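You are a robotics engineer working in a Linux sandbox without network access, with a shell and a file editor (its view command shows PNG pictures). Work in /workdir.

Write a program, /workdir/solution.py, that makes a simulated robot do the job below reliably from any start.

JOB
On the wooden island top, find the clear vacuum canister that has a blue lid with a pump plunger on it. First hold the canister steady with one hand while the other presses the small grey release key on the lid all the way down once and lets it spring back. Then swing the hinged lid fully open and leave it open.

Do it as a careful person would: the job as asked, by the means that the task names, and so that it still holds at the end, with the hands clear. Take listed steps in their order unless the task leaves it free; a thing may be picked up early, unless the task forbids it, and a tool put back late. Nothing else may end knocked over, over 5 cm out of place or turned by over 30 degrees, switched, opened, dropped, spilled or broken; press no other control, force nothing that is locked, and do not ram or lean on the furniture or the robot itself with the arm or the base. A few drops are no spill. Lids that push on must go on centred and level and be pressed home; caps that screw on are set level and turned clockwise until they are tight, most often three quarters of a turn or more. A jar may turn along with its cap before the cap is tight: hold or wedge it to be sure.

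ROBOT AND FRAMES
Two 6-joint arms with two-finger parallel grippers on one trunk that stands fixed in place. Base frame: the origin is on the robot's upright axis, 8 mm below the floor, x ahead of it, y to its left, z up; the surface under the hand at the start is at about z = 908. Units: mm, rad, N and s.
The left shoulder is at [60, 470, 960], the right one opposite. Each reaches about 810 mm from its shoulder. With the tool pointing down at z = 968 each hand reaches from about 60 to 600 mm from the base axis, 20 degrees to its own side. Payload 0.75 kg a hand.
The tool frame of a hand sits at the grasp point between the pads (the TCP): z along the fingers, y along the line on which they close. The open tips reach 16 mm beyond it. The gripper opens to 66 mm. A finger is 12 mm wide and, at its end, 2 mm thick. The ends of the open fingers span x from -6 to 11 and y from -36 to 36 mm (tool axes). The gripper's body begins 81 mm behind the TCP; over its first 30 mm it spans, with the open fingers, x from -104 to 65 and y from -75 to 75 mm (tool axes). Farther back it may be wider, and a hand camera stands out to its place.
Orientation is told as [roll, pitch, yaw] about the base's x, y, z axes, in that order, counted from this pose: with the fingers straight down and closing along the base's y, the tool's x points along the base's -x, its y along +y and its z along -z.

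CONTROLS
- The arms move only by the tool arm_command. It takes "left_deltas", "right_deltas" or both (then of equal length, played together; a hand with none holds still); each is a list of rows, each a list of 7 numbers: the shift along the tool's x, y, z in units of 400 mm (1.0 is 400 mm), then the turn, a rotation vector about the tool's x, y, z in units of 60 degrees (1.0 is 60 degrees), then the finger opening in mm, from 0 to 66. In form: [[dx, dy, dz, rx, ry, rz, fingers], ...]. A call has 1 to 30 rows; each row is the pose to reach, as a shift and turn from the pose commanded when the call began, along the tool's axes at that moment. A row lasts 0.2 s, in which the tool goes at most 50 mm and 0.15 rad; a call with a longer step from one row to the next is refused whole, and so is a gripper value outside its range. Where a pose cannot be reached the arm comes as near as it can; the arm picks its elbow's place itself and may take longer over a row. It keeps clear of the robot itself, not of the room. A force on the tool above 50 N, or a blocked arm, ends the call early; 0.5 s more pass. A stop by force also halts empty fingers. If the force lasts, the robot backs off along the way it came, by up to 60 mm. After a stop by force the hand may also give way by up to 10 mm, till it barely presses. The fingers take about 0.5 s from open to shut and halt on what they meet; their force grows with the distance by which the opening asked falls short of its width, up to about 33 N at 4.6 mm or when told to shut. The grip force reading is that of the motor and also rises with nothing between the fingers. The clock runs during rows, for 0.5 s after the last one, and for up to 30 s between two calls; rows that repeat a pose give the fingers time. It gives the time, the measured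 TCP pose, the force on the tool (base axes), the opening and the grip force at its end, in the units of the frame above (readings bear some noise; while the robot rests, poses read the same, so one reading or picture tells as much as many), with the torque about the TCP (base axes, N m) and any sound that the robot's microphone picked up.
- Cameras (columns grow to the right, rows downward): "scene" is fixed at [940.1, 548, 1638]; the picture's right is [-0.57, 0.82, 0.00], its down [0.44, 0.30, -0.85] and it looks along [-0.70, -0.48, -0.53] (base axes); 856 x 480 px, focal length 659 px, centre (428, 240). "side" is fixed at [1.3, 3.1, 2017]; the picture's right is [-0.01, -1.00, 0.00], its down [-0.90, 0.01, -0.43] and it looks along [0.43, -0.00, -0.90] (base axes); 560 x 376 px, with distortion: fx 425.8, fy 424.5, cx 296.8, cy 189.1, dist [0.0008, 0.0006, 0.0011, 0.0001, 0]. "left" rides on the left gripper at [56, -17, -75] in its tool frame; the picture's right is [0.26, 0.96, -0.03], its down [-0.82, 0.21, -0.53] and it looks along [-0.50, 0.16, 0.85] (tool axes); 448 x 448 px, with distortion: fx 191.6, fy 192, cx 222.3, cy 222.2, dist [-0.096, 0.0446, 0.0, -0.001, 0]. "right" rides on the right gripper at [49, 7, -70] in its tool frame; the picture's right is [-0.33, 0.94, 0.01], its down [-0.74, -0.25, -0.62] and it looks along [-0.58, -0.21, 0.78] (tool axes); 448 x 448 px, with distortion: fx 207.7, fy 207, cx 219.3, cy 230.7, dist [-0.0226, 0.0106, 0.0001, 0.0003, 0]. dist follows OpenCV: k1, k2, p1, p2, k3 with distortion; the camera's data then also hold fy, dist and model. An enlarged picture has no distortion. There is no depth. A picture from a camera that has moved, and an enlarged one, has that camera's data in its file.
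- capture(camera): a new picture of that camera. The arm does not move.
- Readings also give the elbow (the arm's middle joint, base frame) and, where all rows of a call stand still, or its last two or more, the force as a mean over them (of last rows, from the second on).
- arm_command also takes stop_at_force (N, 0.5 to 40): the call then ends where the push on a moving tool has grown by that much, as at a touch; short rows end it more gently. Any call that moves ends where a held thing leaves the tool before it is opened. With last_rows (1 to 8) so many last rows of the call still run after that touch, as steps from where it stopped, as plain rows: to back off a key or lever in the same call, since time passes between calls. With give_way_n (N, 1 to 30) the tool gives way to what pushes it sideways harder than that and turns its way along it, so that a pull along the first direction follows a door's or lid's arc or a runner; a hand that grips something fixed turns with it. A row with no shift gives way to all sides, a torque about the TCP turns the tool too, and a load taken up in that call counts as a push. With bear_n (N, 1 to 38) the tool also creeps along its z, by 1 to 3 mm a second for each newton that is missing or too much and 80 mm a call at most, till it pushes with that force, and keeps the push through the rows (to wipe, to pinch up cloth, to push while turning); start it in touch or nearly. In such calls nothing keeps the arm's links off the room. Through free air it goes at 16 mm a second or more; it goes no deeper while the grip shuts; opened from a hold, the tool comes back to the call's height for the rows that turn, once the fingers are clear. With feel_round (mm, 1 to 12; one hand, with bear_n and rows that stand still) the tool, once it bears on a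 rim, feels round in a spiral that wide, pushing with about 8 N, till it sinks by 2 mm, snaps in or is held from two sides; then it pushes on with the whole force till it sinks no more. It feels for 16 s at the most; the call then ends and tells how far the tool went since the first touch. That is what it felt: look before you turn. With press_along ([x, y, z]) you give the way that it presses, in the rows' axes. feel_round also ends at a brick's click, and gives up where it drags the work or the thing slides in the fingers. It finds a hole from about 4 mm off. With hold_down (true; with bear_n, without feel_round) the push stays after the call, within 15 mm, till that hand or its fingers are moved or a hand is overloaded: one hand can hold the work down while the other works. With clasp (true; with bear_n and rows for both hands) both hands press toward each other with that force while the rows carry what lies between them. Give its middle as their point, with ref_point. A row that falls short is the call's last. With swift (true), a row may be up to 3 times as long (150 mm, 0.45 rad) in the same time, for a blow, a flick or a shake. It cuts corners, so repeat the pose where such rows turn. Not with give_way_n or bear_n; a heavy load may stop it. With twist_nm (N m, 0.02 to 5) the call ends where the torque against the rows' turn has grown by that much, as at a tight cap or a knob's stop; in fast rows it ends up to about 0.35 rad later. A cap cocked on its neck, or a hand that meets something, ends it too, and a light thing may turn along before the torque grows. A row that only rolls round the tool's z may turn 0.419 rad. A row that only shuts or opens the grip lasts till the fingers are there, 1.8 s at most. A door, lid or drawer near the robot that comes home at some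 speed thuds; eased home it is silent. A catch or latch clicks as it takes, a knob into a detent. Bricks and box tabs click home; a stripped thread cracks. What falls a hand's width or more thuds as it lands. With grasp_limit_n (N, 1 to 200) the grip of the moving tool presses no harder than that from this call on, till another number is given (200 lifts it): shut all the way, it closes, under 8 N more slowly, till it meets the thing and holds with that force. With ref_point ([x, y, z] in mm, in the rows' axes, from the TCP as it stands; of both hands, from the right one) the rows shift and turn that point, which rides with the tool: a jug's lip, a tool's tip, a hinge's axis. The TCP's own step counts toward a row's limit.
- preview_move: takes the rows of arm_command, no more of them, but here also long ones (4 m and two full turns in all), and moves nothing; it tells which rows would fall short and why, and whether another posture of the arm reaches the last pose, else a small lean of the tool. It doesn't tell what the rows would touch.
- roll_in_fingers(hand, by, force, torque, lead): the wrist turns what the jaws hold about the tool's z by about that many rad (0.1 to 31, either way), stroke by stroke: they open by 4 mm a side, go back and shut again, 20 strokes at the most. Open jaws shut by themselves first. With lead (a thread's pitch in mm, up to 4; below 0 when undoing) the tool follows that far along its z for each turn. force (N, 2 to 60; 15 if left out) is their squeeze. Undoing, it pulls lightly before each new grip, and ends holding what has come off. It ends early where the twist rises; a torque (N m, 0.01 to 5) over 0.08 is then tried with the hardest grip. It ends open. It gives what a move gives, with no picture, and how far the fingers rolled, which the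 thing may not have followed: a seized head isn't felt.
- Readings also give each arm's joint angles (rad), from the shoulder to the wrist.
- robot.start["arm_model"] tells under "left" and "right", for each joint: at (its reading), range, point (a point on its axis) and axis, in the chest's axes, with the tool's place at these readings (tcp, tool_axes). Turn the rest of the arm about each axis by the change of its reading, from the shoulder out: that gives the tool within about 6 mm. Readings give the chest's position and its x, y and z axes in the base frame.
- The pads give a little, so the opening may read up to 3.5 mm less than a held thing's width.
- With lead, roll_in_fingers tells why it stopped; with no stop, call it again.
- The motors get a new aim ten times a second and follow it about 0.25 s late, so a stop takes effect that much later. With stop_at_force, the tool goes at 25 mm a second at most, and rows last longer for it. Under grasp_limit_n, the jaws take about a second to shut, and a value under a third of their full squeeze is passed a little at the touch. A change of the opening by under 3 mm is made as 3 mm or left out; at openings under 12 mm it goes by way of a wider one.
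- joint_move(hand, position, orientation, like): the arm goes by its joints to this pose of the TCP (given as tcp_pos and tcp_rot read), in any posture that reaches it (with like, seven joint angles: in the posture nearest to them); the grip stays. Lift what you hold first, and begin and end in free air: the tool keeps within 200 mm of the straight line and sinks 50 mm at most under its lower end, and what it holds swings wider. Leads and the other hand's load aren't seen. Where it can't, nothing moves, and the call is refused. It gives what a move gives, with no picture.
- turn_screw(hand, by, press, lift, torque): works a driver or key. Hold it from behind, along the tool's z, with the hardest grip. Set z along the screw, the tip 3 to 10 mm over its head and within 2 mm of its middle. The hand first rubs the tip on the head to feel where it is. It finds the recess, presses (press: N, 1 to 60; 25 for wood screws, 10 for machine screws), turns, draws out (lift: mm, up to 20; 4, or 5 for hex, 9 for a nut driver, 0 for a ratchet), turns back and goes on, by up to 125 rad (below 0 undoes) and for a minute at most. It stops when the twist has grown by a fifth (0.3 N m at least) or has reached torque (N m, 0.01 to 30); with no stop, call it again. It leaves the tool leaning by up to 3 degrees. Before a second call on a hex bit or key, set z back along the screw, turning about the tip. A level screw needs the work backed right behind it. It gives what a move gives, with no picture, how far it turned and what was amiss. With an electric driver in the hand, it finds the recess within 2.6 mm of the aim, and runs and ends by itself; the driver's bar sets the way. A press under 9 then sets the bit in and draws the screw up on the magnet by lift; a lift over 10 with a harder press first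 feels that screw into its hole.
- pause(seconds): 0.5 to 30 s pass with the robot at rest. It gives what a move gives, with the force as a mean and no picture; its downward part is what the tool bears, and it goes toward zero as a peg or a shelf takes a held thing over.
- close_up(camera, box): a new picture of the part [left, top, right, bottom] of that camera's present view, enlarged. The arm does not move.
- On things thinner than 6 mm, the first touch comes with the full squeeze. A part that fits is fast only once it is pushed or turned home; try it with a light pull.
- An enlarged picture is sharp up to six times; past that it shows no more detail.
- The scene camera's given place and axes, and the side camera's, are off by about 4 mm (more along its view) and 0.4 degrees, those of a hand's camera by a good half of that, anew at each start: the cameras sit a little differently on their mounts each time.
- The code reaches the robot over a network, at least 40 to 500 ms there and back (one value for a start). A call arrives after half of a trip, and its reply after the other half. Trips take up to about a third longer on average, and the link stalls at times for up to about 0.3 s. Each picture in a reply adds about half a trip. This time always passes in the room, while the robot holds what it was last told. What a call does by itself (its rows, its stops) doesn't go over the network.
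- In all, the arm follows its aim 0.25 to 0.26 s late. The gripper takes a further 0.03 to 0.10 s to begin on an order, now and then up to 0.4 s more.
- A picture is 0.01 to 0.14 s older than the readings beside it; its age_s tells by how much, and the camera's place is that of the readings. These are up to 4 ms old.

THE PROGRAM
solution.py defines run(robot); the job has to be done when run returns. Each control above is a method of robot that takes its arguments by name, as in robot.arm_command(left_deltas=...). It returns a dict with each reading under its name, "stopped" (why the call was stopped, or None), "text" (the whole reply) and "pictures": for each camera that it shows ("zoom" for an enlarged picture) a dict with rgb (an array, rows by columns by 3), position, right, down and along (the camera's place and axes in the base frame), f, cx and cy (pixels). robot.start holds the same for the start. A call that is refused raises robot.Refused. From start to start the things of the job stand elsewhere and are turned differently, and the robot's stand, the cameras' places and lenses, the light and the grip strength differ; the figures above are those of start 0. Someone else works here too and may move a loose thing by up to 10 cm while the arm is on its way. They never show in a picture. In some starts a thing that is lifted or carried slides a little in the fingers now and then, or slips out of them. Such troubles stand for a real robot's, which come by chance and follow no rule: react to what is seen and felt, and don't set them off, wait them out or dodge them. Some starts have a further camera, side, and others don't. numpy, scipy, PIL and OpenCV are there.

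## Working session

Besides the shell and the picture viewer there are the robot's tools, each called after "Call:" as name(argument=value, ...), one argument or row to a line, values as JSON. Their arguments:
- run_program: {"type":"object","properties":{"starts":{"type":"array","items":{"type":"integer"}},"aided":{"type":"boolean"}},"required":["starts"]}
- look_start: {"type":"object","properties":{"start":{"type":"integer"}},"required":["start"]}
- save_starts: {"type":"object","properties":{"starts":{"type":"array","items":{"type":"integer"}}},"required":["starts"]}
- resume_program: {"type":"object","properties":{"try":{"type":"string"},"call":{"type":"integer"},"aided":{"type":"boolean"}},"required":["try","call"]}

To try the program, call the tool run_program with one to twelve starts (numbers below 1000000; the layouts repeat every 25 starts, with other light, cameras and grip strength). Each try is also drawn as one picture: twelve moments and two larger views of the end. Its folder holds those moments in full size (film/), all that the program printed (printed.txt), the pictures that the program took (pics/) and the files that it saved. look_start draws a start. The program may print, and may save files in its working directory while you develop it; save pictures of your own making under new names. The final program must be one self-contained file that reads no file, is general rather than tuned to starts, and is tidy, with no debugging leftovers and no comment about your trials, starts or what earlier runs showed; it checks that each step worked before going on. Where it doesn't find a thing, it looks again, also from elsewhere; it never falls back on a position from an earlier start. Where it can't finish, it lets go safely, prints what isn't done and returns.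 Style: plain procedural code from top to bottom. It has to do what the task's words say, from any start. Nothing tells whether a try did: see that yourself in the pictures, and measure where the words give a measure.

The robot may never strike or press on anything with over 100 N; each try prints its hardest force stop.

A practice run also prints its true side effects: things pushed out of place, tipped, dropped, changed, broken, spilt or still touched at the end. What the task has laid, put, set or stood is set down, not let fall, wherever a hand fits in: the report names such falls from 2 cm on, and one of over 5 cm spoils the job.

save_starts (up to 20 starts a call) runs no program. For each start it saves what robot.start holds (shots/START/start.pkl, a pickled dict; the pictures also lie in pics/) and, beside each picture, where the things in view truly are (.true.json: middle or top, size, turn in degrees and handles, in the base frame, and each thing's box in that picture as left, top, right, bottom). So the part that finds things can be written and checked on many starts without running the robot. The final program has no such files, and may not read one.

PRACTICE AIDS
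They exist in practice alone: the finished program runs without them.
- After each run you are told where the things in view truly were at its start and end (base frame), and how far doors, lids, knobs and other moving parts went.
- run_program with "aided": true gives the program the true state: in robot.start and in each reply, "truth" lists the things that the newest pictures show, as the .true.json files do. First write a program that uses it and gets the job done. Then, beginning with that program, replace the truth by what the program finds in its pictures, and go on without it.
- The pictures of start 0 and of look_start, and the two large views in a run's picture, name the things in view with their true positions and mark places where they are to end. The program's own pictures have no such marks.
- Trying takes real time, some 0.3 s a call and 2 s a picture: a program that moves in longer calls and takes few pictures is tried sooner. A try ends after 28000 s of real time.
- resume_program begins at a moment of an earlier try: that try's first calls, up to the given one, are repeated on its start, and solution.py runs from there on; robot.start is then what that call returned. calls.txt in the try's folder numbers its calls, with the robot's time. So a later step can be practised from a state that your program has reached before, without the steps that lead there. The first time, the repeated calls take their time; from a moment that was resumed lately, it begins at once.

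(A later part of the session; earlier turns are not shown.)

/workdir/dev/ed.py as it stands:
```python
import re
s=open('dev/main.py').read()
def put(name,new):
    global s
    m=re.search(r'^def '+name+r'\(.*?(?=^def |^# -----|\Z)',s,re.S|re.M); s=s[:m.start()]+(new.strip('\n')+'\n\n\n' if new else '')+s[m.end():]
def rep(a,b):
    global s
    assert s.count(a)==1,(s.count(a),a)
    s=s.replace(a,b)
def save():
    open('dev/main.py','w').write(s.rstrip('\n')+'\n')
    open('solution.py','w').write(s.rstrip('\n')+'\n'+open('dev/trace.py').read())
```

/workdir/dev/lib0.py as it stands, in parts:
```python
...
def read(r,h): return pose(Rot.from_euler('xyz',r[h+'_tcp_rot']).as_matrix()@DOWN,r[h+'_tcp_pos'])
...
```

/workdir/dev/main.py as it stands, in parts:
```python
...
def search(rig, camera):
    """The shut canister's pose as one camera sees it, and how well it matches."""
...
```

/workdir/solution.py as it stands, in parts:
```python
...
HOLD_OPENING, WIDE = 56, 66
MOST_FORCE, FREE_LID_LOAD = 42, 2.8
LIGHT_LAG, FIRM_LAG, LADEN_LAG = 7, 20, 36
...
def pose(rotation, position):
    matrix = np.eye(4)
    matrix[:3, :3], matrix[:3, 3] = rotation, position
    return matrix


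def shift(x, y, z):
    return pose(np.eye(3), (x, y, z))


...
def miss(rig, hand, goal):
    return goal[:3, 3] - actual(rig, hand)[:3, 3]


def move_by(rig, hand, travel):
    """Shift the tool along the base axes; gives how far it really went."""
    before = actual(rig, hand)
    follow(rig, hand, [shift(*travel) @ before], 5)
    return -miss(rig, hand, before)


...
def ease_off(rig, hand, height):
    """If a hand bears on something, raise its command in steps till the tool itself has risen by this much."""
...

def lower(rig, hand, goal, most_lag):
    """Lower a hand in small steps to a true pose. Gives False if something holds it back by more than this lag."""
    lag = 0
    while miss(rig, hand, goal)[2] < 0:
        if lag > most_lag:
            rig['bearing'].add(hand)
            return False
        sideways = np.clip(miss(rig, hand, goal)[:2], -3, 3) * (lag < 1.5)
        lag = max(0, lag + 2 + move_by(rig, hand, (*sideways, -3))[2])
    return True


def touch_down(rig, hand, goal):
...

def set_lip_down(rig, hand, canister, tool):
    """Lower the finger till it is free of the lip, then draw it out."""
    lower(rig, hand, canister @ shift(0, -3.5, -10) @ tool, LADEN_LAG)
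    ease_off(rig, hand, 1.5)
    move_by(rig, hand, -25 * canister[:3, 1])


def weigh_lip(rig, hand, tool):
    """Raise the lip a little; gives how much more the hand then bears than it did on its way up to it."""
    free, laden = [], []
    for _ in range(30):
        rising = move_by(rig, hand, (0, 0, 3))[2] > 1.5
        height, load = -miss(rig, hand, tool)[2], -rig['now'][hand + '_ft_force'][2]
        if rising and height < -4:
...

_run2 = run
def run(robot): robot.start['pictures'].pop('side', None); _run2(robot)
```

```bash
cd /workdir && grep -n -B1 -A1 "tap_li 2" runs/039_start50/trace.txt | cut -c1-230; grep "##" runs/039_start50/trace.txt | cut -c1-200
```

```text
117-149.5 l settle<tap_li 3 [ -0.2 -68.8  37.1] [ -0.  -41.2  97.1] F [1 1 4] op 66.0 0.0 key -0.0 lid -0.0 [477.0, 52.0, 948.0] -157.0 0  
118:150.6 l tap_li 2 [ -0.  -68.9  36.8] [  0.3 -40.6  96.5] F [-3  3 -4] op 66.0 0.1 key -0.0 lid -0.0 [477.0, 52.0, 948.0] -157.0 0  
119:151.6 l tap_li 2 [  1.  -70.6  91.5] [  5.4 -47.5 153.2] F [-2  1 -1] op 66.0 0.1 key -0.0 lid 0.0 [475.0, 56.0, 954.0] -157.0 6  
120-152.5 l lower<set_li 1 [ -0.2 -70.   87.1] [  3.6 -46.4 148.6] F [-15   8  -3] op 66.0 0.3 key -0.0 lid 0.0 [476.0, 55.0, 952.0] -157.0 4  
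--
145-185.6 l settle<reach_ 2 [ 20.4 -74.7  57.5] [ 20.7 -46.4 117.1] F [-11   9   0] op 66.0 0.0 key -0.0 lid -0.0 [479.0, 50.0, 948.0] -158.0 0  
146:186.7 l settle<tap_li 2 [ 19.  -69.5  39.7] [ 18.7 -41.8  99.6] F [ 2 -2  6] op 66.0 0.1 key -0.0 lid -0.0 [479.0, 50.0, 948.0] -158.0 0  
147-187.5 l settle<tap_li 1 [ 21.1 -67.8  37.8] [ 20.6 -40.2  97.7] F [ 2 -1  6] op 66.0 0.1 key -0.0 lid -0.0 [479.0, 50.0, 948.0] -158.0 0  
148:188.6 l tap_li 2 [ 21.7 -68.6  36.1] [ 21.8 -40.3  95.7] F [-6  3 -5] op 66.0 0.0 key -0.0 lid -0.0 [479.0, 50.0, 948.0] -158.0 0  
149:189.9 l tap_li 2 [ 24.6 -69.2  88.4] [ 28.5 -45.6 149.9] F [-2  3  1] op 66.0 0.9 key -0.0 lid 0.0 [478.0, 50.0, 952.0] -158.0 4  
150-190.8 l lower<set_li 1 [ 21.6 -69.1  82.8] [ 25.  -45.5 144.4] F [-6  3  1] op 66.0 0.8 key -0.0 lid 0.0 [481.0, 49.0, 950.0] -159.0 2  
--
173-222.0 l settle<reach_ 2 [ 18.7 -73.6  59.2] [ 19.4 -45.4 118.9] F [-12   7  -1] op 66.0 0.1 key -0.0 lid -0.0 [483.0, 48.0, 948.0] -159.0 0  
174:223.0 l settle<tap_li 2 [ 19.9 -67.   38.7] [ 19.7 -39.3  98.6] F [3 0 6] op 66.0 0.1 key -0.0 lid -0.0 [483.0, 48.0, 948.0] -159.0 0  
175:224.1 l tap_li 2 [ 20.9 -67.3  37.5] [ 20.8 -39.1  97.3] F [-2  3 -6] op 66.0 0.0 key -0.0 lid -0.0 [483.0, 48.0, 948.0] -159.0 0  
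176:225.2 l tap_li 2 [ 23.7 -68.6  97.9] [ 27.3 -46.7 158.7] F [-13  11   9] op 64.8 0.1 key -0.0 lid 2.0 [483.0, 48.0, 948.0] -159.0 0  
177-226.0 l lower<set_li 1 [ 23.  -66.2  97.6] [ 25.8 -44.9 158.3] F [-14   9   9] op 64.4 0.0 key -0.0 lid 1.9 [484.0, 46.0, 948.0] -159.0 0  
--
225-279.5 l settle<reach_ 2 [ 19.5 -73.5  58.6] [ 19.7 -45.7 118.5] F [-11  10  -1] op 66.0 0.1 key -0.0 lid -0.0 [486.0, 51.0, 948.0] -160.0 0  
226:280.5 l settle<tap_li 2 [ 18.6 -68.7  38.4] [ 18.5 -40.8  98.1] F [ 4 -1  6] op 66.0 0.0 key -0.0 lid -0.0 [486.0, 51.0, 948.0] -160.0 0  
227:281.6 l tap_li 2 [ 20.  -68.3  36.9] [ 19.9 -40.   96.6] F [-3  3 -6] op 66.0 0.0 key -0.0 lid -0.0 [486.0, 51.0, 948.0] -160.0 0  
228:282.9 l tap_li 2 [ 23.4 -68.8  79.5] [ 27.1 -44.2 140.7] F [-7  5  0] op 66.0 0.3 key -0.0 lid 0.0 [484.0, 54.0, 949.0] -158.0 1  
229-283.7 l lower<set_li 1 [ 22.1 -69.7  76. ] [ 25.1 -45.1 137.2] F [-15   7  -1] op 66.0 0.4 key -0.0 lid 0.0 [485.0, 54.0, 948.0] -158.0 0  
--
249-311.9 l settle<reach_ 2 [ 20.9 -73.9  59.6] [ 21.2 -46.1 119.5] F [-10   9   0] op 66.0 0.1 key -0.0 lid -0.0 [485.0, 54.0, 948.0] -158.0 0  
250:313.0 l settle<tap_li 2 [ 20.5 -67.9  39.9] [ 20.3 -40.   99.8] F [ 2 -3  6] op 66.0 0.1 key -0.0 lid -0.0 [485.0, 54.0, 948.0] -158.0 0  
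251-313.9 l settle<tap_li 1 [ 19.7 -68.   36.7] [ 19.5 -40.1  96.5] F [ 2 -2  6] op 66.0 0.1 key -0.0 lid -0.0 [485.0, 54.0, 948.0] -158.0 0  
252:314.9 l tap_li 2 [ 19.3 -68.6  35.8] [ 19.5 -40.5  95.5] F [ 0  2 -5] op 66.0 0.1 key -0.0 lid -0.0 [485.0, 54.0, 948.0] -158.0 0  
253:316.1 l tap_li 2 [ 19.4 -69.1  93.2] [ 22.4 -46.7 153.7] F [-14   9   8] op 64.6 0.1 key -0.0 lid -0.0 [480.0, 62.0, 948.0] -158.0 0  
254-317.0 l lower<set_li 1 [ 18.2 -65.3  93.3] [ 20.8 -43.4 153.8] F [-11  12  10] op 64.4 0.0 key -0.0 lid -0.0 [483.0, 59.0, 948.0] -158.0 0  
--
286-354.4 l settle<reach_ 2 [ 18.9 -75.7  60.6] [ 19.5 -47.8 120. ] F [-13   9   0] op 65.6 0.1 key -0.0 lid -0.0 [486.0, 55.0, 948.0] -158.0 0  {'stops so far': '1, the hardest at 50 N'}
287:355.5 l settle<tap_li 2 [ 19.6 -69.3  38.2] [ 19.4 -41.8  97.7] F [3 0 7] op 65.6 0.1 key -0.0 lid -0.0 [486.0, 55.0, 948.0] -158.0 0  {'stops so far': '1, the hardest at 50 N'}
288:356.5 l tap_li 2 [ 20.7 -70.3  36.8] [ 20.2 -42.2  96.1] F [-5  2 -5] op 65.6 0.1 key -0.0 lid -0.0 [486.0, 55.0, 948.0] -158.0 0  {'stops so far': '1, the hardest at 50 N'}
289:357.6 l tap_li 2 [ 22.3 -70.   95. ] [ 25.5 -48.1 154.9] F [-14  10  11] op 63.9 0.1 key -0.0 lid 1.6 [489.0, 53.0, 948.0] -157.0 0  {'stops so far': '1, the hardest at 50 N'}
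290-358.5 l lower<set_li 1 [ 20.7 -67.   90.7] [ 22.  -45.  150.7] F [-15   8  11] op 63.9 0.0 key -0.0 lid -0.0 [491.0, 50.0, 948.0] -157.0 0  {'heard': 'click', 'stops so far': '1, the hardest at 50 N'}
--
359-437.5 l settle<reach_ 2 [ 22.1 -76.7  58.9] [ 22.3 -48.3 118.1] F [-13   9  -1] op 65.6 0.1 key -0.0 lid -0.0 [495.0, 49.0, 948.0] -159.0 0  {'stops so far': '1, the hardest at 50 N'}
360:438.6 l settle<tap_li 2 [ 19.2 -70.7  37.5] [ 18.9 -42.7  96.8] F [0 2 5] op 65.6 0.1 key -0.0 lid -0.0 [495.0, 49.0, 948.0] -159.0 0  {'stops so far': '1, the hardest at 50 N'}
361:439.6 l tap_li 2 [ 19.7 -69.1  38.4] [ 19.5 -41.2  97.8] F [-5  2 -4] op 65.6 0.1 key -0.0 lid -0.0 [495.0, 49.0, 948.0] -159.0 0  {'stops so far': '1, the hardest at 50 N'}
362:440.7 l tap_li 2 [ 21.8 -70.5  93.9] [ 26.3 -47.1 155.5] F [-9  5  0] op 66.0 0.7 key -0.0 lid 6.5 [494.0, 49.0, 948.0] -159.0 0  {'stops so far': '1, the hardest at 50 N'}
363-441.8 l lower<set_li 1 [ 19.4 -68.6  91.1] [ 23.2 -45.6 152.4] F [-14   7   0] op 65.6 0.3 key -0.0 lid 5.8 [494.0, 49.0, 948.0] -159.0 0  {'stops so far': '1, the hardest at 50 N'}
## spot (array([473.3,  46.8, 918.2]), -157.0) [0.83] 
## measure_lid [(array([473.9,  48.2, 917.1]), -157.0), -0.08] [0.83, 0.86] 
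## plan_release [1.54, 'right', (array([47. , 68.7, 78. ]), -25.3), 'left', (array([ 49.5, -42.7, 115.4]), -55.4)] [0.83, 0.86] 
## measure_lid [(array([476.5,  46.9, 917.1]), -157.4), -0.07] [0.87, 0.89] ('true', -0.0, [476.0, 54.0, 948.0], -157.0, 0)
## plan_lift [1.76, 'left', (0, 25, 0, 0, 0, -20)] [0.87, 0.89] ('true', -0.0, [476.0, 54.0, 948.0], -157.0, 0)
## weigh_lip 6.85 [0.79, 0.82] ('true', 0.0, [477.0, 52.0, 951.0], -157.0, 3)
## measure_lid [(array([477.6,  44.9, 917. ]), -157.4), -0.11] [0.82, 0.87] ('true', -0.0, [477.0, 52.0, 948.0], -157.0, 0)
## plan_tap [0.79, (array([ -3.5, -67.1, 110.8]), 0.0), 'left'] [0.82, 0.87] ('true', -0.0, [477.0, 52.0, 948.0], -157.0, 0)
## measure_lid [(array([479.7,  42.6, 917.1]), -158.6), -0.08] [0.82, 0.9] ('true', -0.0, [479.0, 50.0, 948.0], -158.0, 0)
## plan_tap [0.76, (array([ 16.5, -67.1, 110.8]), 0.0), 'left'] [0.82, 0.9] ('true', -0.0, [479.0, 50.0, 948.0], -158.0, 0)
## measure_lid [(array([483.4,  40.9, 916.8]), -159.5), -0.06] [0.83, 0.91] ('true', -0.0, [483.0, 48.0, 948.0], -159.0, 0)
## plan_tap [0.73, (array([ 16.5, -67.1, 110.8]), 0.0), 'left'] [0.83, 0.91] ('true', -0.0, [483.0, 48.0, 948.0], -159.0, 0)
## measure_lid [(array([486.1,  44.1, 917.3]), -160.0), -0.07] [0.84, 0.9] ('true', -0.0, [486.0, 51.0, 948.0], -160.0, 0)
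## plan_tap [0.71, (array([ 16.5, -67.1, 110.8]), 0.0), 'left'] [0.84, 0.9] ('true', -0.0, [486.0, 51.0, 948.0], -160.0, 0)
## measure_lid [(array([485. ,  46.4, 917.3]), -158.3), -0.07] [0.82, 0.83] ('true', -0.0, [485.0, 54.0, 948.0], -158.0, 0)
## plan_tap [0.74, (array([ 16.5, -67.1, 110.8]), 0.0), 'left'] [0.82, 0.83] ('true', -0.0, [485.0, 54.0, 948.0], -158.0, 0)
## measure_lid [(array([485.8,  48. , 917.2]), -157.8), -0.07] [0.85, 0.85] ('true', -0.0, [486.0, 55.0, 948.0], -158.0, 0)
## plan_tap [1.14, (array([ 12.5, -67. , 110.8]), -13.6), 'left'] [0.85, 0.85] ('true', -0.0, [486.0, 55.0, 948.0], -158.0, 0)
## measure_lid [(array([492.1,  41.9, 916.4]), -157.7), -0.07] [0.85, 0.84] ('true', -0.0, [492.0, 48.0, 948.0], -157.0, 0)
## plan_lift [2.84, 'left', (20, 25, -45, 180, 15, 0)] [0.85, 0.84] ('true', -0.0, [492.0, 48.0, 948.0], -157.0, 0)
## weigh_lip 6.45 [0.9, 0.85] ('true', 0.0, [493.0, 46.0, 952.0], -157.0, 4)
## measure_lid [(array([494.6,  42.1, 917.6]), -159.2), -0.06] [0.85, 0.89] ('true', -0.0, [495.0, 49.0, 948.0], -159.0, 0)
## plan_tap [1.18, (array([ 12.5, -67. , 110.8]), -13.6), 'left'] [0.85, 0.89] ('true', -0.0, [495.0, 49.0, 948.0], -159.0, 0)
## measure_lid [(array([495. ,  42.9, 916.4]), -159.3), 2.55] [0.84, 0.88] ('true', 2.6, [494.0, 49.0, 948.0], -159.0, 0)
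## plan_lift [2.94, 'left', (20, 25, -45, 180, 15, 0)] [0.84, 0.88] ('true', 2.6, [494.0, 49.0, 948.0], -159.0, 0)
## weigh_lip 0.5 [0.93, 0.85] ('true', 6.7, [494.0, 49.0, 948.0], -159.0, 0)
## measure_lid [(array([493.4,  40. , 919.7]), -159.0), 24.41] [0.85, 0.96] ('true', 24.6, [495.0, 49.0, 948.0], -159.0, 0)
## measure_lid [(array([498.1,  46. , 911.6]), -159.3), 90.02] [0.96, 0.79] ('true', 90.4, [495.0, 49.0, 948.0], -159.0, 0)
## measure_lid None [0.79, 0.6] ('true', 100.0, [493.0, 43.0, 948.0], -156.0, 0)
## spot None [0.13, 0.22] ('true', 100.0, [493.0, 43.0, 948.0], -156.0, 0)
## measure_lid [(array([497. ,  40.1, 910.7]), -156.2), 99.79] [0.22, 0.61] ('true', 100.0, [493.0, 43.0, 948.0], -156.0, 0)
```

View /workdir/runs/039_start50/film.png

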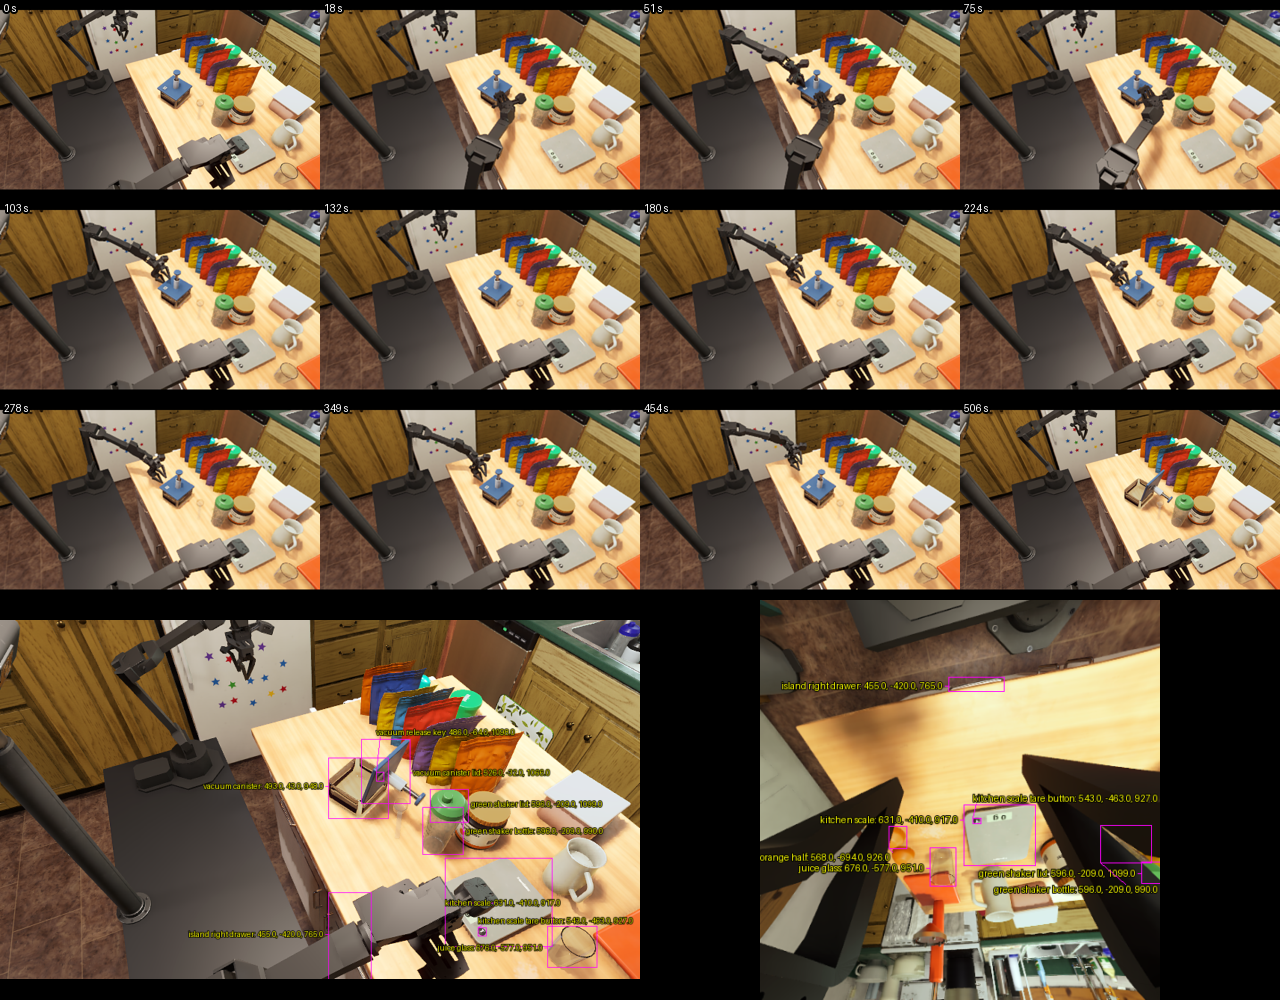

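```bash
cd /workdir && sed -n '176,205p;253,268p' runs/039_start50/trace.txt | cut -c1-170; echo; for f in runs/03[4-9]_*/trace.txt runs/030_*/trace.txt; do grep -B1 "lower<set_li" $f | grep " tap_li" | sed "s|^|${f:5:12} |" | cut -c1-175; done
```

```text
225.2 l tap_li 2 [ 23.7 -68.6  97.9] [ 27.3 -46.7 158.7] F [-13  11   9] op 64.8 0.1 key -0.0 lid 2.0 [483.0, 48.0, 948.0] -159.0 0  
226.0 l lower<set_li 1 [ 23.  -66.2  97.6] [ 25.8 -44.9 158.3] F [-14   9   9] op 64.4 0.0 key -0.0 lid 1.9 [484.0, 46.0, 948.0] -159.0 0  
226.9 l lower<set_li 1 [ 22.3 -65.3  96.8] [ 24.7 -44.3 157.6] F [-16   9  12] op 64.3 0.0 key -0.0 lid 1.8 [485.0, 45.0, 948.0] -159.0 0  
227.8 l lower<set_li 1 [ 21.6 -64.2  96.9] [ 24.  -43.9 157.4] F [ 2  0 16] op 63.9 0.0 key -0.0 lid 1.7 [486.0, 45.0, 948.0] -159.0 0  
228.6 l lower<set_li 1 [ 21.5 -64.3  96.6] [ 23.7 -44.4 157.1] F [ 0  0 18] op 63.8 0.0 key -0.0 lid 1.6 [486.0, 45.0, 948.0] -159.0 0  
229.5 l lower<set_li 1 [ 21.  -64.   96.2] [ 23.5 -44.2 156.8] F [-5  2 22] op 63.8 0.0 key -0.0 lid 1.6 [486.0, 44.0, 948.0] -159.0 0  
230.3 l lower<set_li 1 [ 21.3 -64.4  92.3] [ 23.6 -44.6 152.9] F [-3  0 20] op 63.8 0.2 key -0.0 lid -0.0 [486.0, 44.0, 948.0] -159.0 0  {'heard': 'click'}
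231.2 l lower<set_li 1 [ 21.2 -64.2  92.4] [ 23.7 -44.8 152.9] F [-5  2 23] op 63.6 0.1 key -0.0 lid -0.0 [486.0, 44.0, 948.0] -159.0 0  
232.1 l lower<set_li 1 [ 21.2 -64.3  92.3] [ 23.8 -45.3 152.6] F [-5  1 24] op 63.2 0.0 key -0.0 lid -0.0 [487.0, 44.0, 948.0] -159.0 0  
232.9 l lower<set_li 1 [ 20.7 -63.7  92.4] [ 23.5 -45.  152.6] F [-6  1 25] op 63.1 0.1 key -0.0 lid -0.0 [487.0, 44.0, 948.0] -160.0 0  
233.8 l lower<set_li 1 [ 20.5 -63.7  92.3] [ 23.4 -45.3 152.6] F [-9  2 27] op 63.1 0.1 key -0.0 lid -0.0 [487.0, 44.0, 948.0] -160.0 0  
234.7 l lower<set_li 1 [ 20.6 -63.8  92.3] [ 23.3 -46.  152.4] F [-8  3 29] op 62.7 0.1 key -0.0 lid -0.0 [487.0, 44.0, 948.0] -160.0 0  
235.6 l lower<set_li 1 [ 20.4 -63.4  92.3] [ 23.2 -45.9 152.3] F [-9  5 30] op 62.6 0.1 key -0.0 lid -0.0 [488.0, 43.0, 948.0] -160.0 0  
236.4 l lower<set_li 1 [ 20.  -62.8  92.4] [ 23.  -45.8 152.3] F [-10   5  31] op 62.4 0.0 key -0.0 lid -0.0 [488.0, 43.0, 948.0] -160.0 0  
237.3 l lower<set_li 1 [ 20.2 -62.8  92.5] [ 23.4 -46.2 152.3] F [-10   5  35] op 62.2 0.1 key -0.0 lid -0.0 [488.0, 43.0, 948.0] -160.0 0  
238.1 l lower<set_li 1 [ 20.3 -62.8  92.5] [ 23.5 -46.4 152.3] F [-10   5  35] op 62.1 0.1 key -0.0 lid -0.0 [488.0, 43.0, 948.0] -160.0 0  
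239.0 l lower<set_li 1 [ 20.2 -62.6  92.4] [ 23.5 -46.6 152.2] F [-11   5  36] op 61.9 0.1 key -0.0 lid -0.0 [488.0, 43.0, 948.0] -160.0 0  
239.9 l lower<set_li 1 [ 20.3 -62.7  92.7] [ 23.8 -47.2 152.1] F [-10   4  38] op 61.5 0.0 key -0.0 lid -0.0 [489.0, 43.0, 948.0] -160.0 0  
240.7 l lower<set_li 1 [ 20.1 -62.2  92.6] [ 23.5 -47.  151.9] F [-13   8  39] op 61.4 0.0 key -0.0 lid -0.0 [489.0, 42.0, 948.0] -160.0 0  
241.7 l lower<set_li 1 [ 20.2 -62.2  92.8] [ 23.7 -47.4 151.8] F [-9  4 40] op 61.0 0.1 key -0.0 lid -0.0 [489.0, 42.0, 948.0] -160.0 0  
242.5 l lower<set_li 1 [ 20.3 -62.2  92.7] [ 23.9 -47.8 151.9] F [-11   6  42] op 61.0 0.1 key -0.0 lid -0.0 [489.0, 42.0, 948.0] -160.0 0  
243.4 l lower<set_li 1 [ 20.3 -62.3  92.7] [ 23.9 -48.2 151.8] F [-13   7  44] op 60.9 0.0 key -0.0 lid -0.0 [489.0, 42.0, 948.0] -160.0 0  
244.3 l lower<set_li 1 [ 20.4 -62.2  92.9] [ 24.  -48.5 151.7] F [-14   8  46] op 60.5 0.1 key -0.0 lid -0.0 [489.0, 42.0, 948.0] -160.0 0  
245.3 l ease_o<set_li 2 [ 20.3 -62.3  92.8] [ 24.  -48.5 151.6] F [-21  15  31] op 60.5 0.1 key -0.0 lid -0.0 [489.0, 42.0, 948.0] -160.0 0  
246.2 l ease_o<set_li 1 [ 20.  -61.9  92.9] [ 23.8 -47.7 151.5] F [-17  14  28] op 60.4 0.1 key -0.0 lid -0.0 [489.0, 42.0, 948.0] -160.0 0  
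247.1 l ease_o<set_li 1 [ 19.5 -61.6  93. ] [ 23.1 -47.  151.6] F [-15  12  26] op 60.5 0.0 key -0.0 lid -0.0 [489.0, 42.0, 948.0] -160.0 0  
247.9 l ease_o<set_li 1 [ 19.3 -61.5  92.9] [ 22.6 -46.6 151.4] F [-12  10  25] op 60.4 0.1 key -0.0 lid -0.0 [489.0, 42.0, 948.0] -160.0 0  
248.8 l ease_o<set_li 1 [ 19.3 -61.6  92.8] [ 22.4 -46.1 151.6] F [-10   7  23] op 60.9 0.0 key -0.0 lid -0.0 [489.0, 42.0, 948.0] -160.0 0  
249.7 l ease_o<set_li 1 [ 19.2 -61.3  92.4] [ 22.3 -45.4 151.4] F [-12  11  22] op 61.2 0.1 key -0.0 lid -0.0 [489.0, 42.0, 948.0] -160.0 0  
250.5 l ease_o<set_li 1 [ 19.2 -61.4  92.5] [ 22.2 -44.8 151.8] F [-10   8  18] op 61.7 0.0 key -0.0 lid -0.0 [489.0, 42.0, 948.0] -160.0 0  
316.1 l tap_li 2 [ 19.4 -69.1  93.2] [ 22.4 -46.7 153.7] F [-14   9   8] op 64.6 0.1 key -0.0 lid -0.0 [480.0, 62.0, 948.0] -158.0 0  
317.0 l lower<set_li 1 [ 18.2 -65.3  93.3] [ 20.8 -43.4 153.8] F [-11  12  10] op 64.4 0.0 key -0.0 lid -0.0 [483.0, 59.0, 948.0] -158.0 0  
317.9 l lower<set_li 1 [ 18.2 -64.4  93.4] [ 20.5 -43.2 153.6] F [-1 -1 16] op 63.9 0.0 key -0.0 lid -0.0 [483.0, 58.0, 948.0] -158.0 0  
318.7 l lower<set_li 1 [ 18.  -64.4  93.6] [ 20.5 -43.4 153.9] F [ 0  0 19] op 63.9 0.1 key -0.0 lid -0.0 [483.0, 58.0, 948.0] -158.0 0  
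319.6 l lower<set_li 1 [ 18.1 -64.5  93.6] [ 20.8 -43.9 154. ] F [-3  3 22] op 63.8 0.1 key -0.0 lid -0.0 [483.0, 58.0, 948.0] -158.0 0  
320.5 l lower<set_li 1 [ 18.2 -64.5  93.7] [ 20.9 -44.5 154. ] F [-2  3 23] op 63.6 0.0 key -0.0 lid -0.0 [483.0, 58.0, 948.0] -158.0 0  
321.3 l lower<set_li 1 [ 18.2 -64.5  93.9] [ 21.  -44.9 153.9] F [-2  3 25] op 63.2 0.0 key -0.0 lid -0.0 [483.0, 58.0, 948.0] -158.0 0  
322.3 l lower<set_li 1 [ 18.3 -64.5  94. ] [ 21.2 -45.3 154. ] F [-4  4 27] op 63.1 0.0 key -0.0 lid -0.0 [483.0, 58.0, 948.0] -158.0 0  
323.2 l lower<set_li 1 [ 18.  -63.8  94. ] [ 20.8 -45.  153.8] F [-6  6 28] op 62.7 0.0 key -0.0 lid -0.0 [484.0, 58.0, 948.0] -158.0 0  
324.1 l lower<set_li 1 [ 18.2 -63.8  94.1] [ 21.  -45.3 154. ] F [-7  7 30] op 62.7 0.2 key -0.0 lid -0.0 [484.0, 58.0, 948.0] -158.0 0  
324.9 l lower<set_li 1 [ 18.2 -63.5  94.3] [ 21.1 -45.6 153.9] F [-8  7 33] op 62.4 0.1 key -0.0 lid -0.0 [484.0, 57.0, 948.0] -158.0 0  
325.8 l lower<set_li 1 [ 18.3 -63.5  94.3] [ 21.4 -46.  153.8] F [-6  6 33] op 62.1 0.1 key -0.0 lid -0.0 [484.0, 57.0, 948.0] -158.0 0  
326.7 l lower<set_li 1 [ 18.4 -63.6  94.5] [ 21.5 -46.6 153.9] F [-8  7 37] op 61.9 0.0 key -0.0 lid -0.0 [484.0, 57.0, 948.0] -158.0 0  
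327.6 l lower<set_li 1 [ 18.3 -63.5  94.3] [ 21.5 -46.8 153.6] F [-9  8 38] op 61.7 0.2 key -0.0 lid -0.0 [484.0, 57.0, 948.0] -158.0 0  
328.4 l lower<set_li 1 [ 18.4 -63.5  94.3] [ 21.5 -47.3 153.5] F [-11   9  39] op 61.5 0.1 key -0.0 lid -0.0 [484.0, 57.0, 948.0] -158.0 0  
329.3 l lower<set_li 1 [ 18.3 -63.3  94.3] [ 21.5 -47.4 153.5] F [-11  10  41] op 61.4 0.0 key -0.0 lid -0.0 [485.0, 57.0, 948.0] -158.0 0  

034_start12/ 156.6 r tap_li 2 [-48.8 -69.8  83. ] [-54.6 -40.6 142. ] F [-10  -4  -4] op 66.0 0.3 key -0.0 lid 3.6 [477.0, -64.0, 940.0] 26.0 0  
034_start24/ 145.2 l tap_li 2 [ 21.2 -70.7  93.7] [ 26.  -46.1 154.8] F [ 7 -5  2] op 66.0 0.4 key -0.0 lid 6.8 [485.0, -55.0, 932.0] 179.0 0  
034_start26/ 131.1 l tap_li 2 [  2.8 -69.2  83.6] [  6.3 -45.  144.8] F [ 4 -2 -3] op 65.9 0.4 key -0.0 lid 0.0 [441.0, -47.0, 947.0] -168.0 4  
034_start26/ 167.1 l tap_li 2 [  2.3 -69.1  79.6] [  5.7 -44.7 140.7] F [-9  7 -2] op 65.9 0.6 key -0.0 lid 0.0 [443.0, -52.0, 945.0] -169.0 2  
034_start26/ 203.8 l tap_li 2 [  1.9 -67.4  73.3] [  4.8 -42.3 134.2] F [-12  10   0] op 65.9 0.1 key -0.0 lid -0.0 [445.0, -56.0, 943.0] -171.0 0  
034_start26/ 235.2 l tap_li 2 [  0.7 -68.2  80. ] [  3.9 -43.7 141.1] F [-6  4  2] op 65.9 0.1 key -0.0 lid 3.2 [446.0, -61.0, 943.0] -171.0 0  
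034_start43/ 171.2 r tap_li 2 [-45.7 -72.5  75.7] [-48.4 -46.3 136.2] F [10 10 -6] op 66.0 0.1 key -0.0 lid 0.0 [526.0, 207.0, 936.0] 11.0 0  
034_start43/ 218.1 r tap_li 2 [-50.3 -70.6 113. ] [-55.3 -46.8 174.4] F [-6 -7  4] op 66.0 0.1 key -0.0 lid 15.3 [525.0, 213.0, 935.0] 9.0 0  
034_start68/ 155.9 r tap_li 2 [-46.3 -70.1  80.5] [-49.1 -44.  141.1] F [11  9 -2] op 66.0 1.4 key -0.0 lid 0.0 [526.0, 208.0, 936.0] 11.0 1  
034_start68/ 196.3 r tap_li 2 [-50.3 -72.9  95.2] [-54.7 -48.3 156. ] F [-8 -7  3] op 65.7 0.3 key -0.0 lid 6.8 [526.0, 208.0, 935.0] 11.0 0  
034_start93/ 166.0 r tap_li 2 [-46.4 -72.   76.3] [-49.2 -45.8 136.9] F [ 6  6 -3] op 66.1 0.4 key -0.0 lid 0.0 [526.0, 206.0, 935.0] 12.0 0  
034_start93/ 206.8 r tap_li 2 [-48.3 -70.1  75.6] [-51.1 -44.2 136.4] F [-14 -14   3] op 66.1 0.1 key -0.0 lid -0.0 [527.0, 212.0, 935.0] 11.0 0  
034_start93/ 374.3 l tap_li 2 [-46.4 -72.   92.7] [-48.  -29.1 142.9] F [-1  3  1] op 66.1 0.1 key -0.0 lid 7.5 [525.0, 217.0, 935.0] 9.0 0  {'stops so far': '2, the hardest a
037_start50/ 148.2 l tap_li 2 [ 20.7 -71.5  93.5] [ 25.3 -48.8 155.3] F [0 0 2] op 66.0 0.2 key -0.0 lid 0.0 [476.0, 55.0, 955.0] -158.0 6  
037_start50/ 186.4 l tap_li 2 [ 22.3 -69.5  94.9] [ 25.5 -46.9 156.8] F [0 2 3] op 66.0 0.2 key -0.0 lid 7.2 [481.0, 49.0, 948.0] -158.0 0  
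037_start51/ 138.1 l tap_li 2 [ 21.7 -70.2  89.1] [ 25.3 -46.6 150.8] F [-10  10  -2] op 66.1 0.1 key -0.0 lid 5.4 [441.0, -49.0, 943.0] -169.0 0  
037_start57/ 158.9 l tap_li 2 [ 20.2 -68.9  86.6] [ 25.3 -40.9 145.9] F [-4  3 -2] op 65.8 0.1 key -0.0 lid 5.1 [481.0, -75.0, 935.0] 152.0 0  {'stops so far': '1, the hardest
037_start62/ 171.3 r tap_li 2 [-46.4 -71.5  84.7] [-52.7 -42.2 143.5] F [4 4 1] op 66.0 0.5 key -0.0 lid 0.0 [476.0, -67.0, 944.0] 26.0 3  
037_start62/ 209.2 r tap_li 2 [-47.7 -70.4  85.1] [-53.8 -41.1 143.9] F [-5 -1  2] op 66.0 0.4 key -0.0 lid 3.7 [479.0, -64.0, 940.0] 27.0 0  
037_start64/ 158.4 r tap_li 2 [-48.6 -71.5  84.3] [-53.8 -42.4 143.3] F [-11  -8  -4] op 65.9 1.7 key -0.0 lid 0.0 [400.0, 68.0, 952.0] 48.0 2  
037_start64/ 193.4 r tap_li 2 [-49.4 -74.4  83.4] [-54.3 -44.8 142.1] F [-4 -4  0] op 65.9 0.9 key -0.0 lid 0.0 [406.0, 68.0, 951.0] 50.0 1  
037_start64/ 223.9 r tap_li 2 [-46.7 -72.3  84.6] [-51.5 -42.9 143.4] F [-7 -5  2] op 65.9 0.0 key -0.0 lid 3.3 [407.0, 66.0, 949.0] 50.0 0  
037_start66/ 156.2 l tap_li 2 [ 22.4 -69.5  87.9] [ 29.2 -40.3 146.7] F [-12   4   0] op 65.9 0.0 key -0.0 lid 5.0 [457.0, 118.0, 934.0] 157.0 0  
037_start69/ 138.3 l tap_li 2 [-19.3 -70.8  93.7] [-17.5 -48.5 155.7] F [-7  6 -2] op 65.9 0.1 key -0.0 lid 6.5 [528.0, 16.0, 933.0] -138.0 0  
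039_start50/ 151.6 l tap_li 2 [  1.  -70.6  91.5] [  5.4 -47.5 153.2] F [-2  1 -1] op 66.0 0.1 key -0.0 lid 0.0 [475.0, 56.0, 954.0] -157.0 6  
039_start50/ 189.9 l tap_li 2 [ 24.6 -69.2  88.4] [ 28.5 -45.6 149.9] F [-2  3  1] op 66.0 0.9 key -0.0 lid 0.0 [478.0, 50.0, 952.0] -158.0 4  
039_start50/ 225.2 l tap_li 2 [ 23.7 -68.6  97.9] [ 27.3 -46.7 158.7] F [-13  11   9] op 64.8 0.1 key -0.0 lid 2.0 [483.0, 48.0, 948.0] -159.0 0  
039_start50/ 282.9 l tap_li 2 [ 23.4 -68.8  79.5] [ 27.1 -44.2 140.7] F [-7  5  0] op 66.0 0.3 key -0.0 lid 0.0 [484.0, 54.0, 949.0] -158.0 1  
039_start50/ 316.1 l tap_li 2 [ 19.4 -69.1  93.2] [ 22.4 -46.7 153.7] F [-14   9   8] op 64.6 0.1 key -0.0 lid -0.0 [480.0, 62.0, 948.0] -158.0 0  
039_start50/ 357.6 l tap_li 2 [ 22.3 -70.   95. ] [ 25.5 -48.1 154.9] F [-14  10  11] op 63.9 0.1 key -0.0 lid 1.6 [489.0, 53.0, 948.0] -157.0 0  {'stops so far': '1, the hard
039_start50/ 440.7 l tap_li 2 [ 21.8 -70.5  93.9] [ 26.3 -47.1 155.5] F [-9  5  0] op 66.0 0.7 key -0.0 lid 6.5 [494.0, 49.0, 948.0] -159.0 0  {'stops so far': '1, the hardest
039_start57/ 151.6 l tap_li 2 [ 19.8 -71.3  84. ] [ 24.1 -43.8 143.9] F [-8  7 -3] op 66.1 0.9 key -0.0 lid 3.8 [471.0, -105.0, 935.0] 154.0 0  
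039_start69/ 135.2 l tap_li 2 [-19.2 -69.5  92.7] [-17.2 -46.9 154.6] F [-14   8  -2] op 65.9 0.0 key -0.0 lid 6.1 [527.0, 18.0, 933.0] -139.0 0  
030_start43/ 245.6 r tap_li 2 [-43.4 -67.4  79.4] [-42.4 -38.7 138.8] F [12 12 -2] op 66.0 1.2 key -0.0 lid 0.0 [525.0, 208.0, 938.0] 11.0 2  
030_start43/ 288.8 r tap_li 2 [-41.7 -73.   97.3] [-43.7 -45.7 156.9] F [12 14  1] op 65.6 0.4 key -0.0 lid 8.9 [525.0, 209.0, 935.0] 10.0 0  
030_start68/ 144.1 r tap_li 2 [-43.6 -69.4  76.2] [-43.2 -40.6 135.6] F [21 20  0] op 66.0 0.1 key -0.0 lid -0.0 [521.0, 216.0, 935.0] 13.0 0  
030_start93/ 177.7 r tap_li 2 [-44.3 -68.7  76.5] [-43.8 -39.5 135.8] F [13 13 -2] op 66.1 1.7 key -0.0 lid 0.0 [527.0, 207.0, 936.0] 12.0 1  
030_start93/ 215.3 r tap_li 2 [-48.3 -70.6  66.4] [-48.3 -42.2 125.4] F [18 19 -3] op 65.5 0.1 key -0.0 lid -0.0 [526.0, 204.0, 935.0] 11.0 0  
030_start93/ 253.8 r tap_li 2 [-46.8 -73.4 136.3] [-51.3 -50.8 194.6] F [11  8 23] op 62.6 0.0 key -0.0 lid 1.2 [525.0, 167.0, 961.0] 64.0 89  
```

```bash
cd /workdir && python3 - <<'E'
import glob,re
for f in sorted(glob.glob('runs/02[5-9]_*/trace.txt')+glob.glob('runs/03*_*/trace.txt')):
    seg=[];out=[]
    for l in list(open(f))+['']:
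        if 'lower<set_li' in l:
            m=re.search(r'F \[\s*(\S+)\s+(\S+)\s+(\S+)\] op (\S+)',l);seg.append((float(m[4]),float(m[3])))
        elif seg:
            out.append(f"{min(s[0] for s in seg)}/{max(s[1] for s in seg):.0f}");seg=[]
    if out:print(f[5:17],*out)
E
```

```text
025_start12/ 66.0/6 66.0/7
025_start14/ 65.5/7 65.5/8
025_start20/ 66.1/6 65.8/6 63.7/22
025_start24/ 65.8/6 66.0/6
025_start26/ 65.9/7 65.9/7 65.9/6
025_start5/t 65.7/6 65.7/6
026_start13/ 66.0/6 66.0/6
026_start20/ 65.5/6 64.0/20
030_start43/ 66.0/6 65.6/0 64.3/10
030_start68/ 66.0/3
030_start93/ 65.5/6 65.5/2 65.5/4 60.9/33
034_start12/ 66.0/7 65.4/7
034_start24/ 66.0/6 66.0/6
034_start26/ 65.9/7 65.9/6 65.9/6 65.9/7 65.9/6
034_start43/ 66.0/5 66.0/6 64.1/13
034_start68/ 65.7/6 65.7/4 63.0/13
034_start93/ 66.1/6 66.1/5 66.1/5 66.1/6 66.1/6
037_start50/ 66.0/7 66.0/7 66.0/6
037_start51/ 65.8/7 66.1/7
037_start57/ 66.1/-2 65.8/7
037_start62/ 66.0/6 65.7/6 65.7/7
037_start64/ 65.9/7 65.9/6 65.9/6 65.9/6
037_start66/ 65.9/7 65.8/6
037_start69/ 65.4/12 65.9/7
039_start50/ 66.0/7 66.0/6 66.0/7 60.5/46 66.0/6 60.5/45 63.6/17 65.6/7 65.6/6
039_start57/ 65.8/6 65.8/6
039_start69/ 65.5/10 65.9/7
```

```bash
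cd /workdir && cat > /tmp/e.py <<'E'
exec(open('dev/ed.py').read())
put('set_lip_down','''
def set_lip_down(rig, hand, canister, tool):
    """Lower the finger till it is free of the lip, then draw it out.

    A finger that has slipped past the lip lies on the lid, which squeezes the jaws; it is raised instead.
    """
    if rig['now'][hand + '_opening'] < WIDE - 0.9:
        rig['bearing'].add(hand)
    else:
        lower(rig, hand, canister @ shift(0, -3.5, -10) @ tool, LADEN_LAG)
    ease_off(rig, hand, 1.5)
    move_by(rig, hand, -25 * canister[:3, 1])
''')
put('lower','''
def lower(rig, hand, goal, most_lag):
    """Lower a hand in small steps to a true pose. Gives False if something holds it back, by this lag or firmly."""
    lag = 0
    while miss(rig, hand, goal)[2] < 0:
        if lag > most_lag or (lag > LIGHT_LAG and rig['now'][hand + '_ft_force'][2] > FIRM_FORCE):
            rig['bearing'].add(hand)
            return False
        sideways = np.clip(miss(rig, hand, goal)[:2], -3, 3) * (lag < 1.5)
        lag = max(0, lag + 2 + move_by(rig, hand, (*sideways, -3))[2])
    return True
''')
rep("MOST_FORCE, FREE_LID_LOAD = 42, 2.8","FREE_LID_LOAD, FIRM_FORCE, MOST_FORCE = 2.8, 25, 42")
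save()
open('solution.py','a').write('''
_run2 = run
def run(robot): robot.start['pictures'].pop('side', None); _run2(robot)
''')
E
python3 /tmp/e.py; grep -h "lower<touch_" runs/03*_*/trace.txt | python3 -c "
import sys,re,numpy as np
z=[float(re.search(r'F \[\s*(\S+)\s+(\S+)\s+(\S+)\]',l)[3]) for l in sys.stdin];print(len(z),np.percentile(z,[50,90,99,100]))"
```

```text
518 [ 7.  13.3 19.  21. ]
```

Call:
run_program(
  starts=[50],
  aided=true,
)

```text
start 50: the program ran to its end; ended at 254 s after 197 calls; force stops 0; side effects: none; picture: runs/040_start50/film.png
truly, at the start (base frame, mm): vacuum canister middle [474.0, 55.0, 948.0], turned -157.0 degrees; vacuum release key middle [412.0, 73.0, 1003.0], slid to -0.0 (shut 0.0, open 3.0); vacuum canister lid middle [471.0, 61.0, 996.0], turned to -0.0 degrees (shut 0.0, open 100.0); kitchen scale tare button middle [543.0, -463.0, 927.0], slid to -0.0 (shut 0.0, open 2.0); green shaker lid middle [596.0, -209.0, 1099.0], turned -92.0 degrees; kitchen scale middle [631.0, -410.0, 917.0], turned -92.0 degrees; orange half middle [568.0, -694.0, 926.0], turned -92.0 degrees; island right drawer middle [455.0, -420.0, 765.0], slid to 0.0 (shut 0.0, open 300.0); green shaker bottle middle [596.0, -209.0, 990.0], turned -92.0 degrees; juice glass middle [676.0, -577.0, 951.0], turned -92.0 degrees
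truly, at the end (base frame, mm): vacuum canister middle [480.0, 44.0, 948.0], turned -156.0 degrees; vacuum release key middle [472.0, -62.0, 1098.0], slid to -0.0 (shut 0.0, open 3.0); vacuum canister lid middle [513.0, -30.0, 1066.0], turned to 99.7 degrees (shut 0.0, open 100.0); kitchen scale tare button middle [543.0, -463.0, 927.0], slid to -0.0 (shut 0.0, open 2.0); green shaker lid middle [596.0, -209.0, 1099.0], turned -92.0 degrees; kitchen scale middle [631.0, -410.0, 917.0], turned -92.0 degrees; orange half middle [568.0, -694.0, 926.0], turned -92.0 degrees; island right drawer middle [455.0, -420.0, 765.0], slid to 0.0 (shut 0.0, open 300.0); green shaker bottle middle [596.0, -209.0, 990.0], turned -92.0 degrees; juice glass middle [676.0, -577.0, 951.0], turned -92.0 degrees
truly, parts that move: vacuum release key slides from 0 (shut) to 3 (open) mm: -0 at the start, -0 to 3 on the way, -0 at the end; vacuum canister lid turns from 0 (shut) to 100 (open) degrees: -0 at the start, -0 to 100 on the way, 99.7 at the end; kitchen scale tare button slides from 0 (shut) to 2 (open) mm: -0 at the start, -0 to -0 on the way, -0 at the end; island right drawer slides from 0 (shut) to 300 (open) mm: 0 at the start, 0 to 0 on the way, 0 at the end; vacuum pump plunger slides from 0 (shut) to 40 (open) mm: -0 at the start, -0 to -0 on the way, -0 at the end; island left drawer slides from 0 (shut) to 300 (open) mm: 0 at the start, 0 to 0 on the way, 0 at the end
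The lid is still in its catch, so its lip gets a tap.
The lid is still in its catch, so its lip gets a tap.
Done: the key was pressed and the lid stands open by 99 degrees.
```

```bash
cd /workdir && cp dev/main.py solution.py && awk 'length>120{print FILENAME": "FNR}' solution.py; python3 - <<'E'
import ast,re
s=open('/workdir/solution.py').read();t=ast.parse(s)
names=[]
for n in t.body:
    if isinstance(n,ast.FunctionDef):names.append(n.name)
    if isinstance(n,ast.Assign):names+=[x.id for x in ast.walk(n.targets[0]) if isinstance(x,ast.Name)]
print('unused',[n for n in names if len(re.findall(r'\b'+n+r'\b',s))<2], 'truth' in s, 'open(' in re.sub(r'swing_open\(','',s), len(s.splitlines()))
E
```

```text
unused [] False False 835
```

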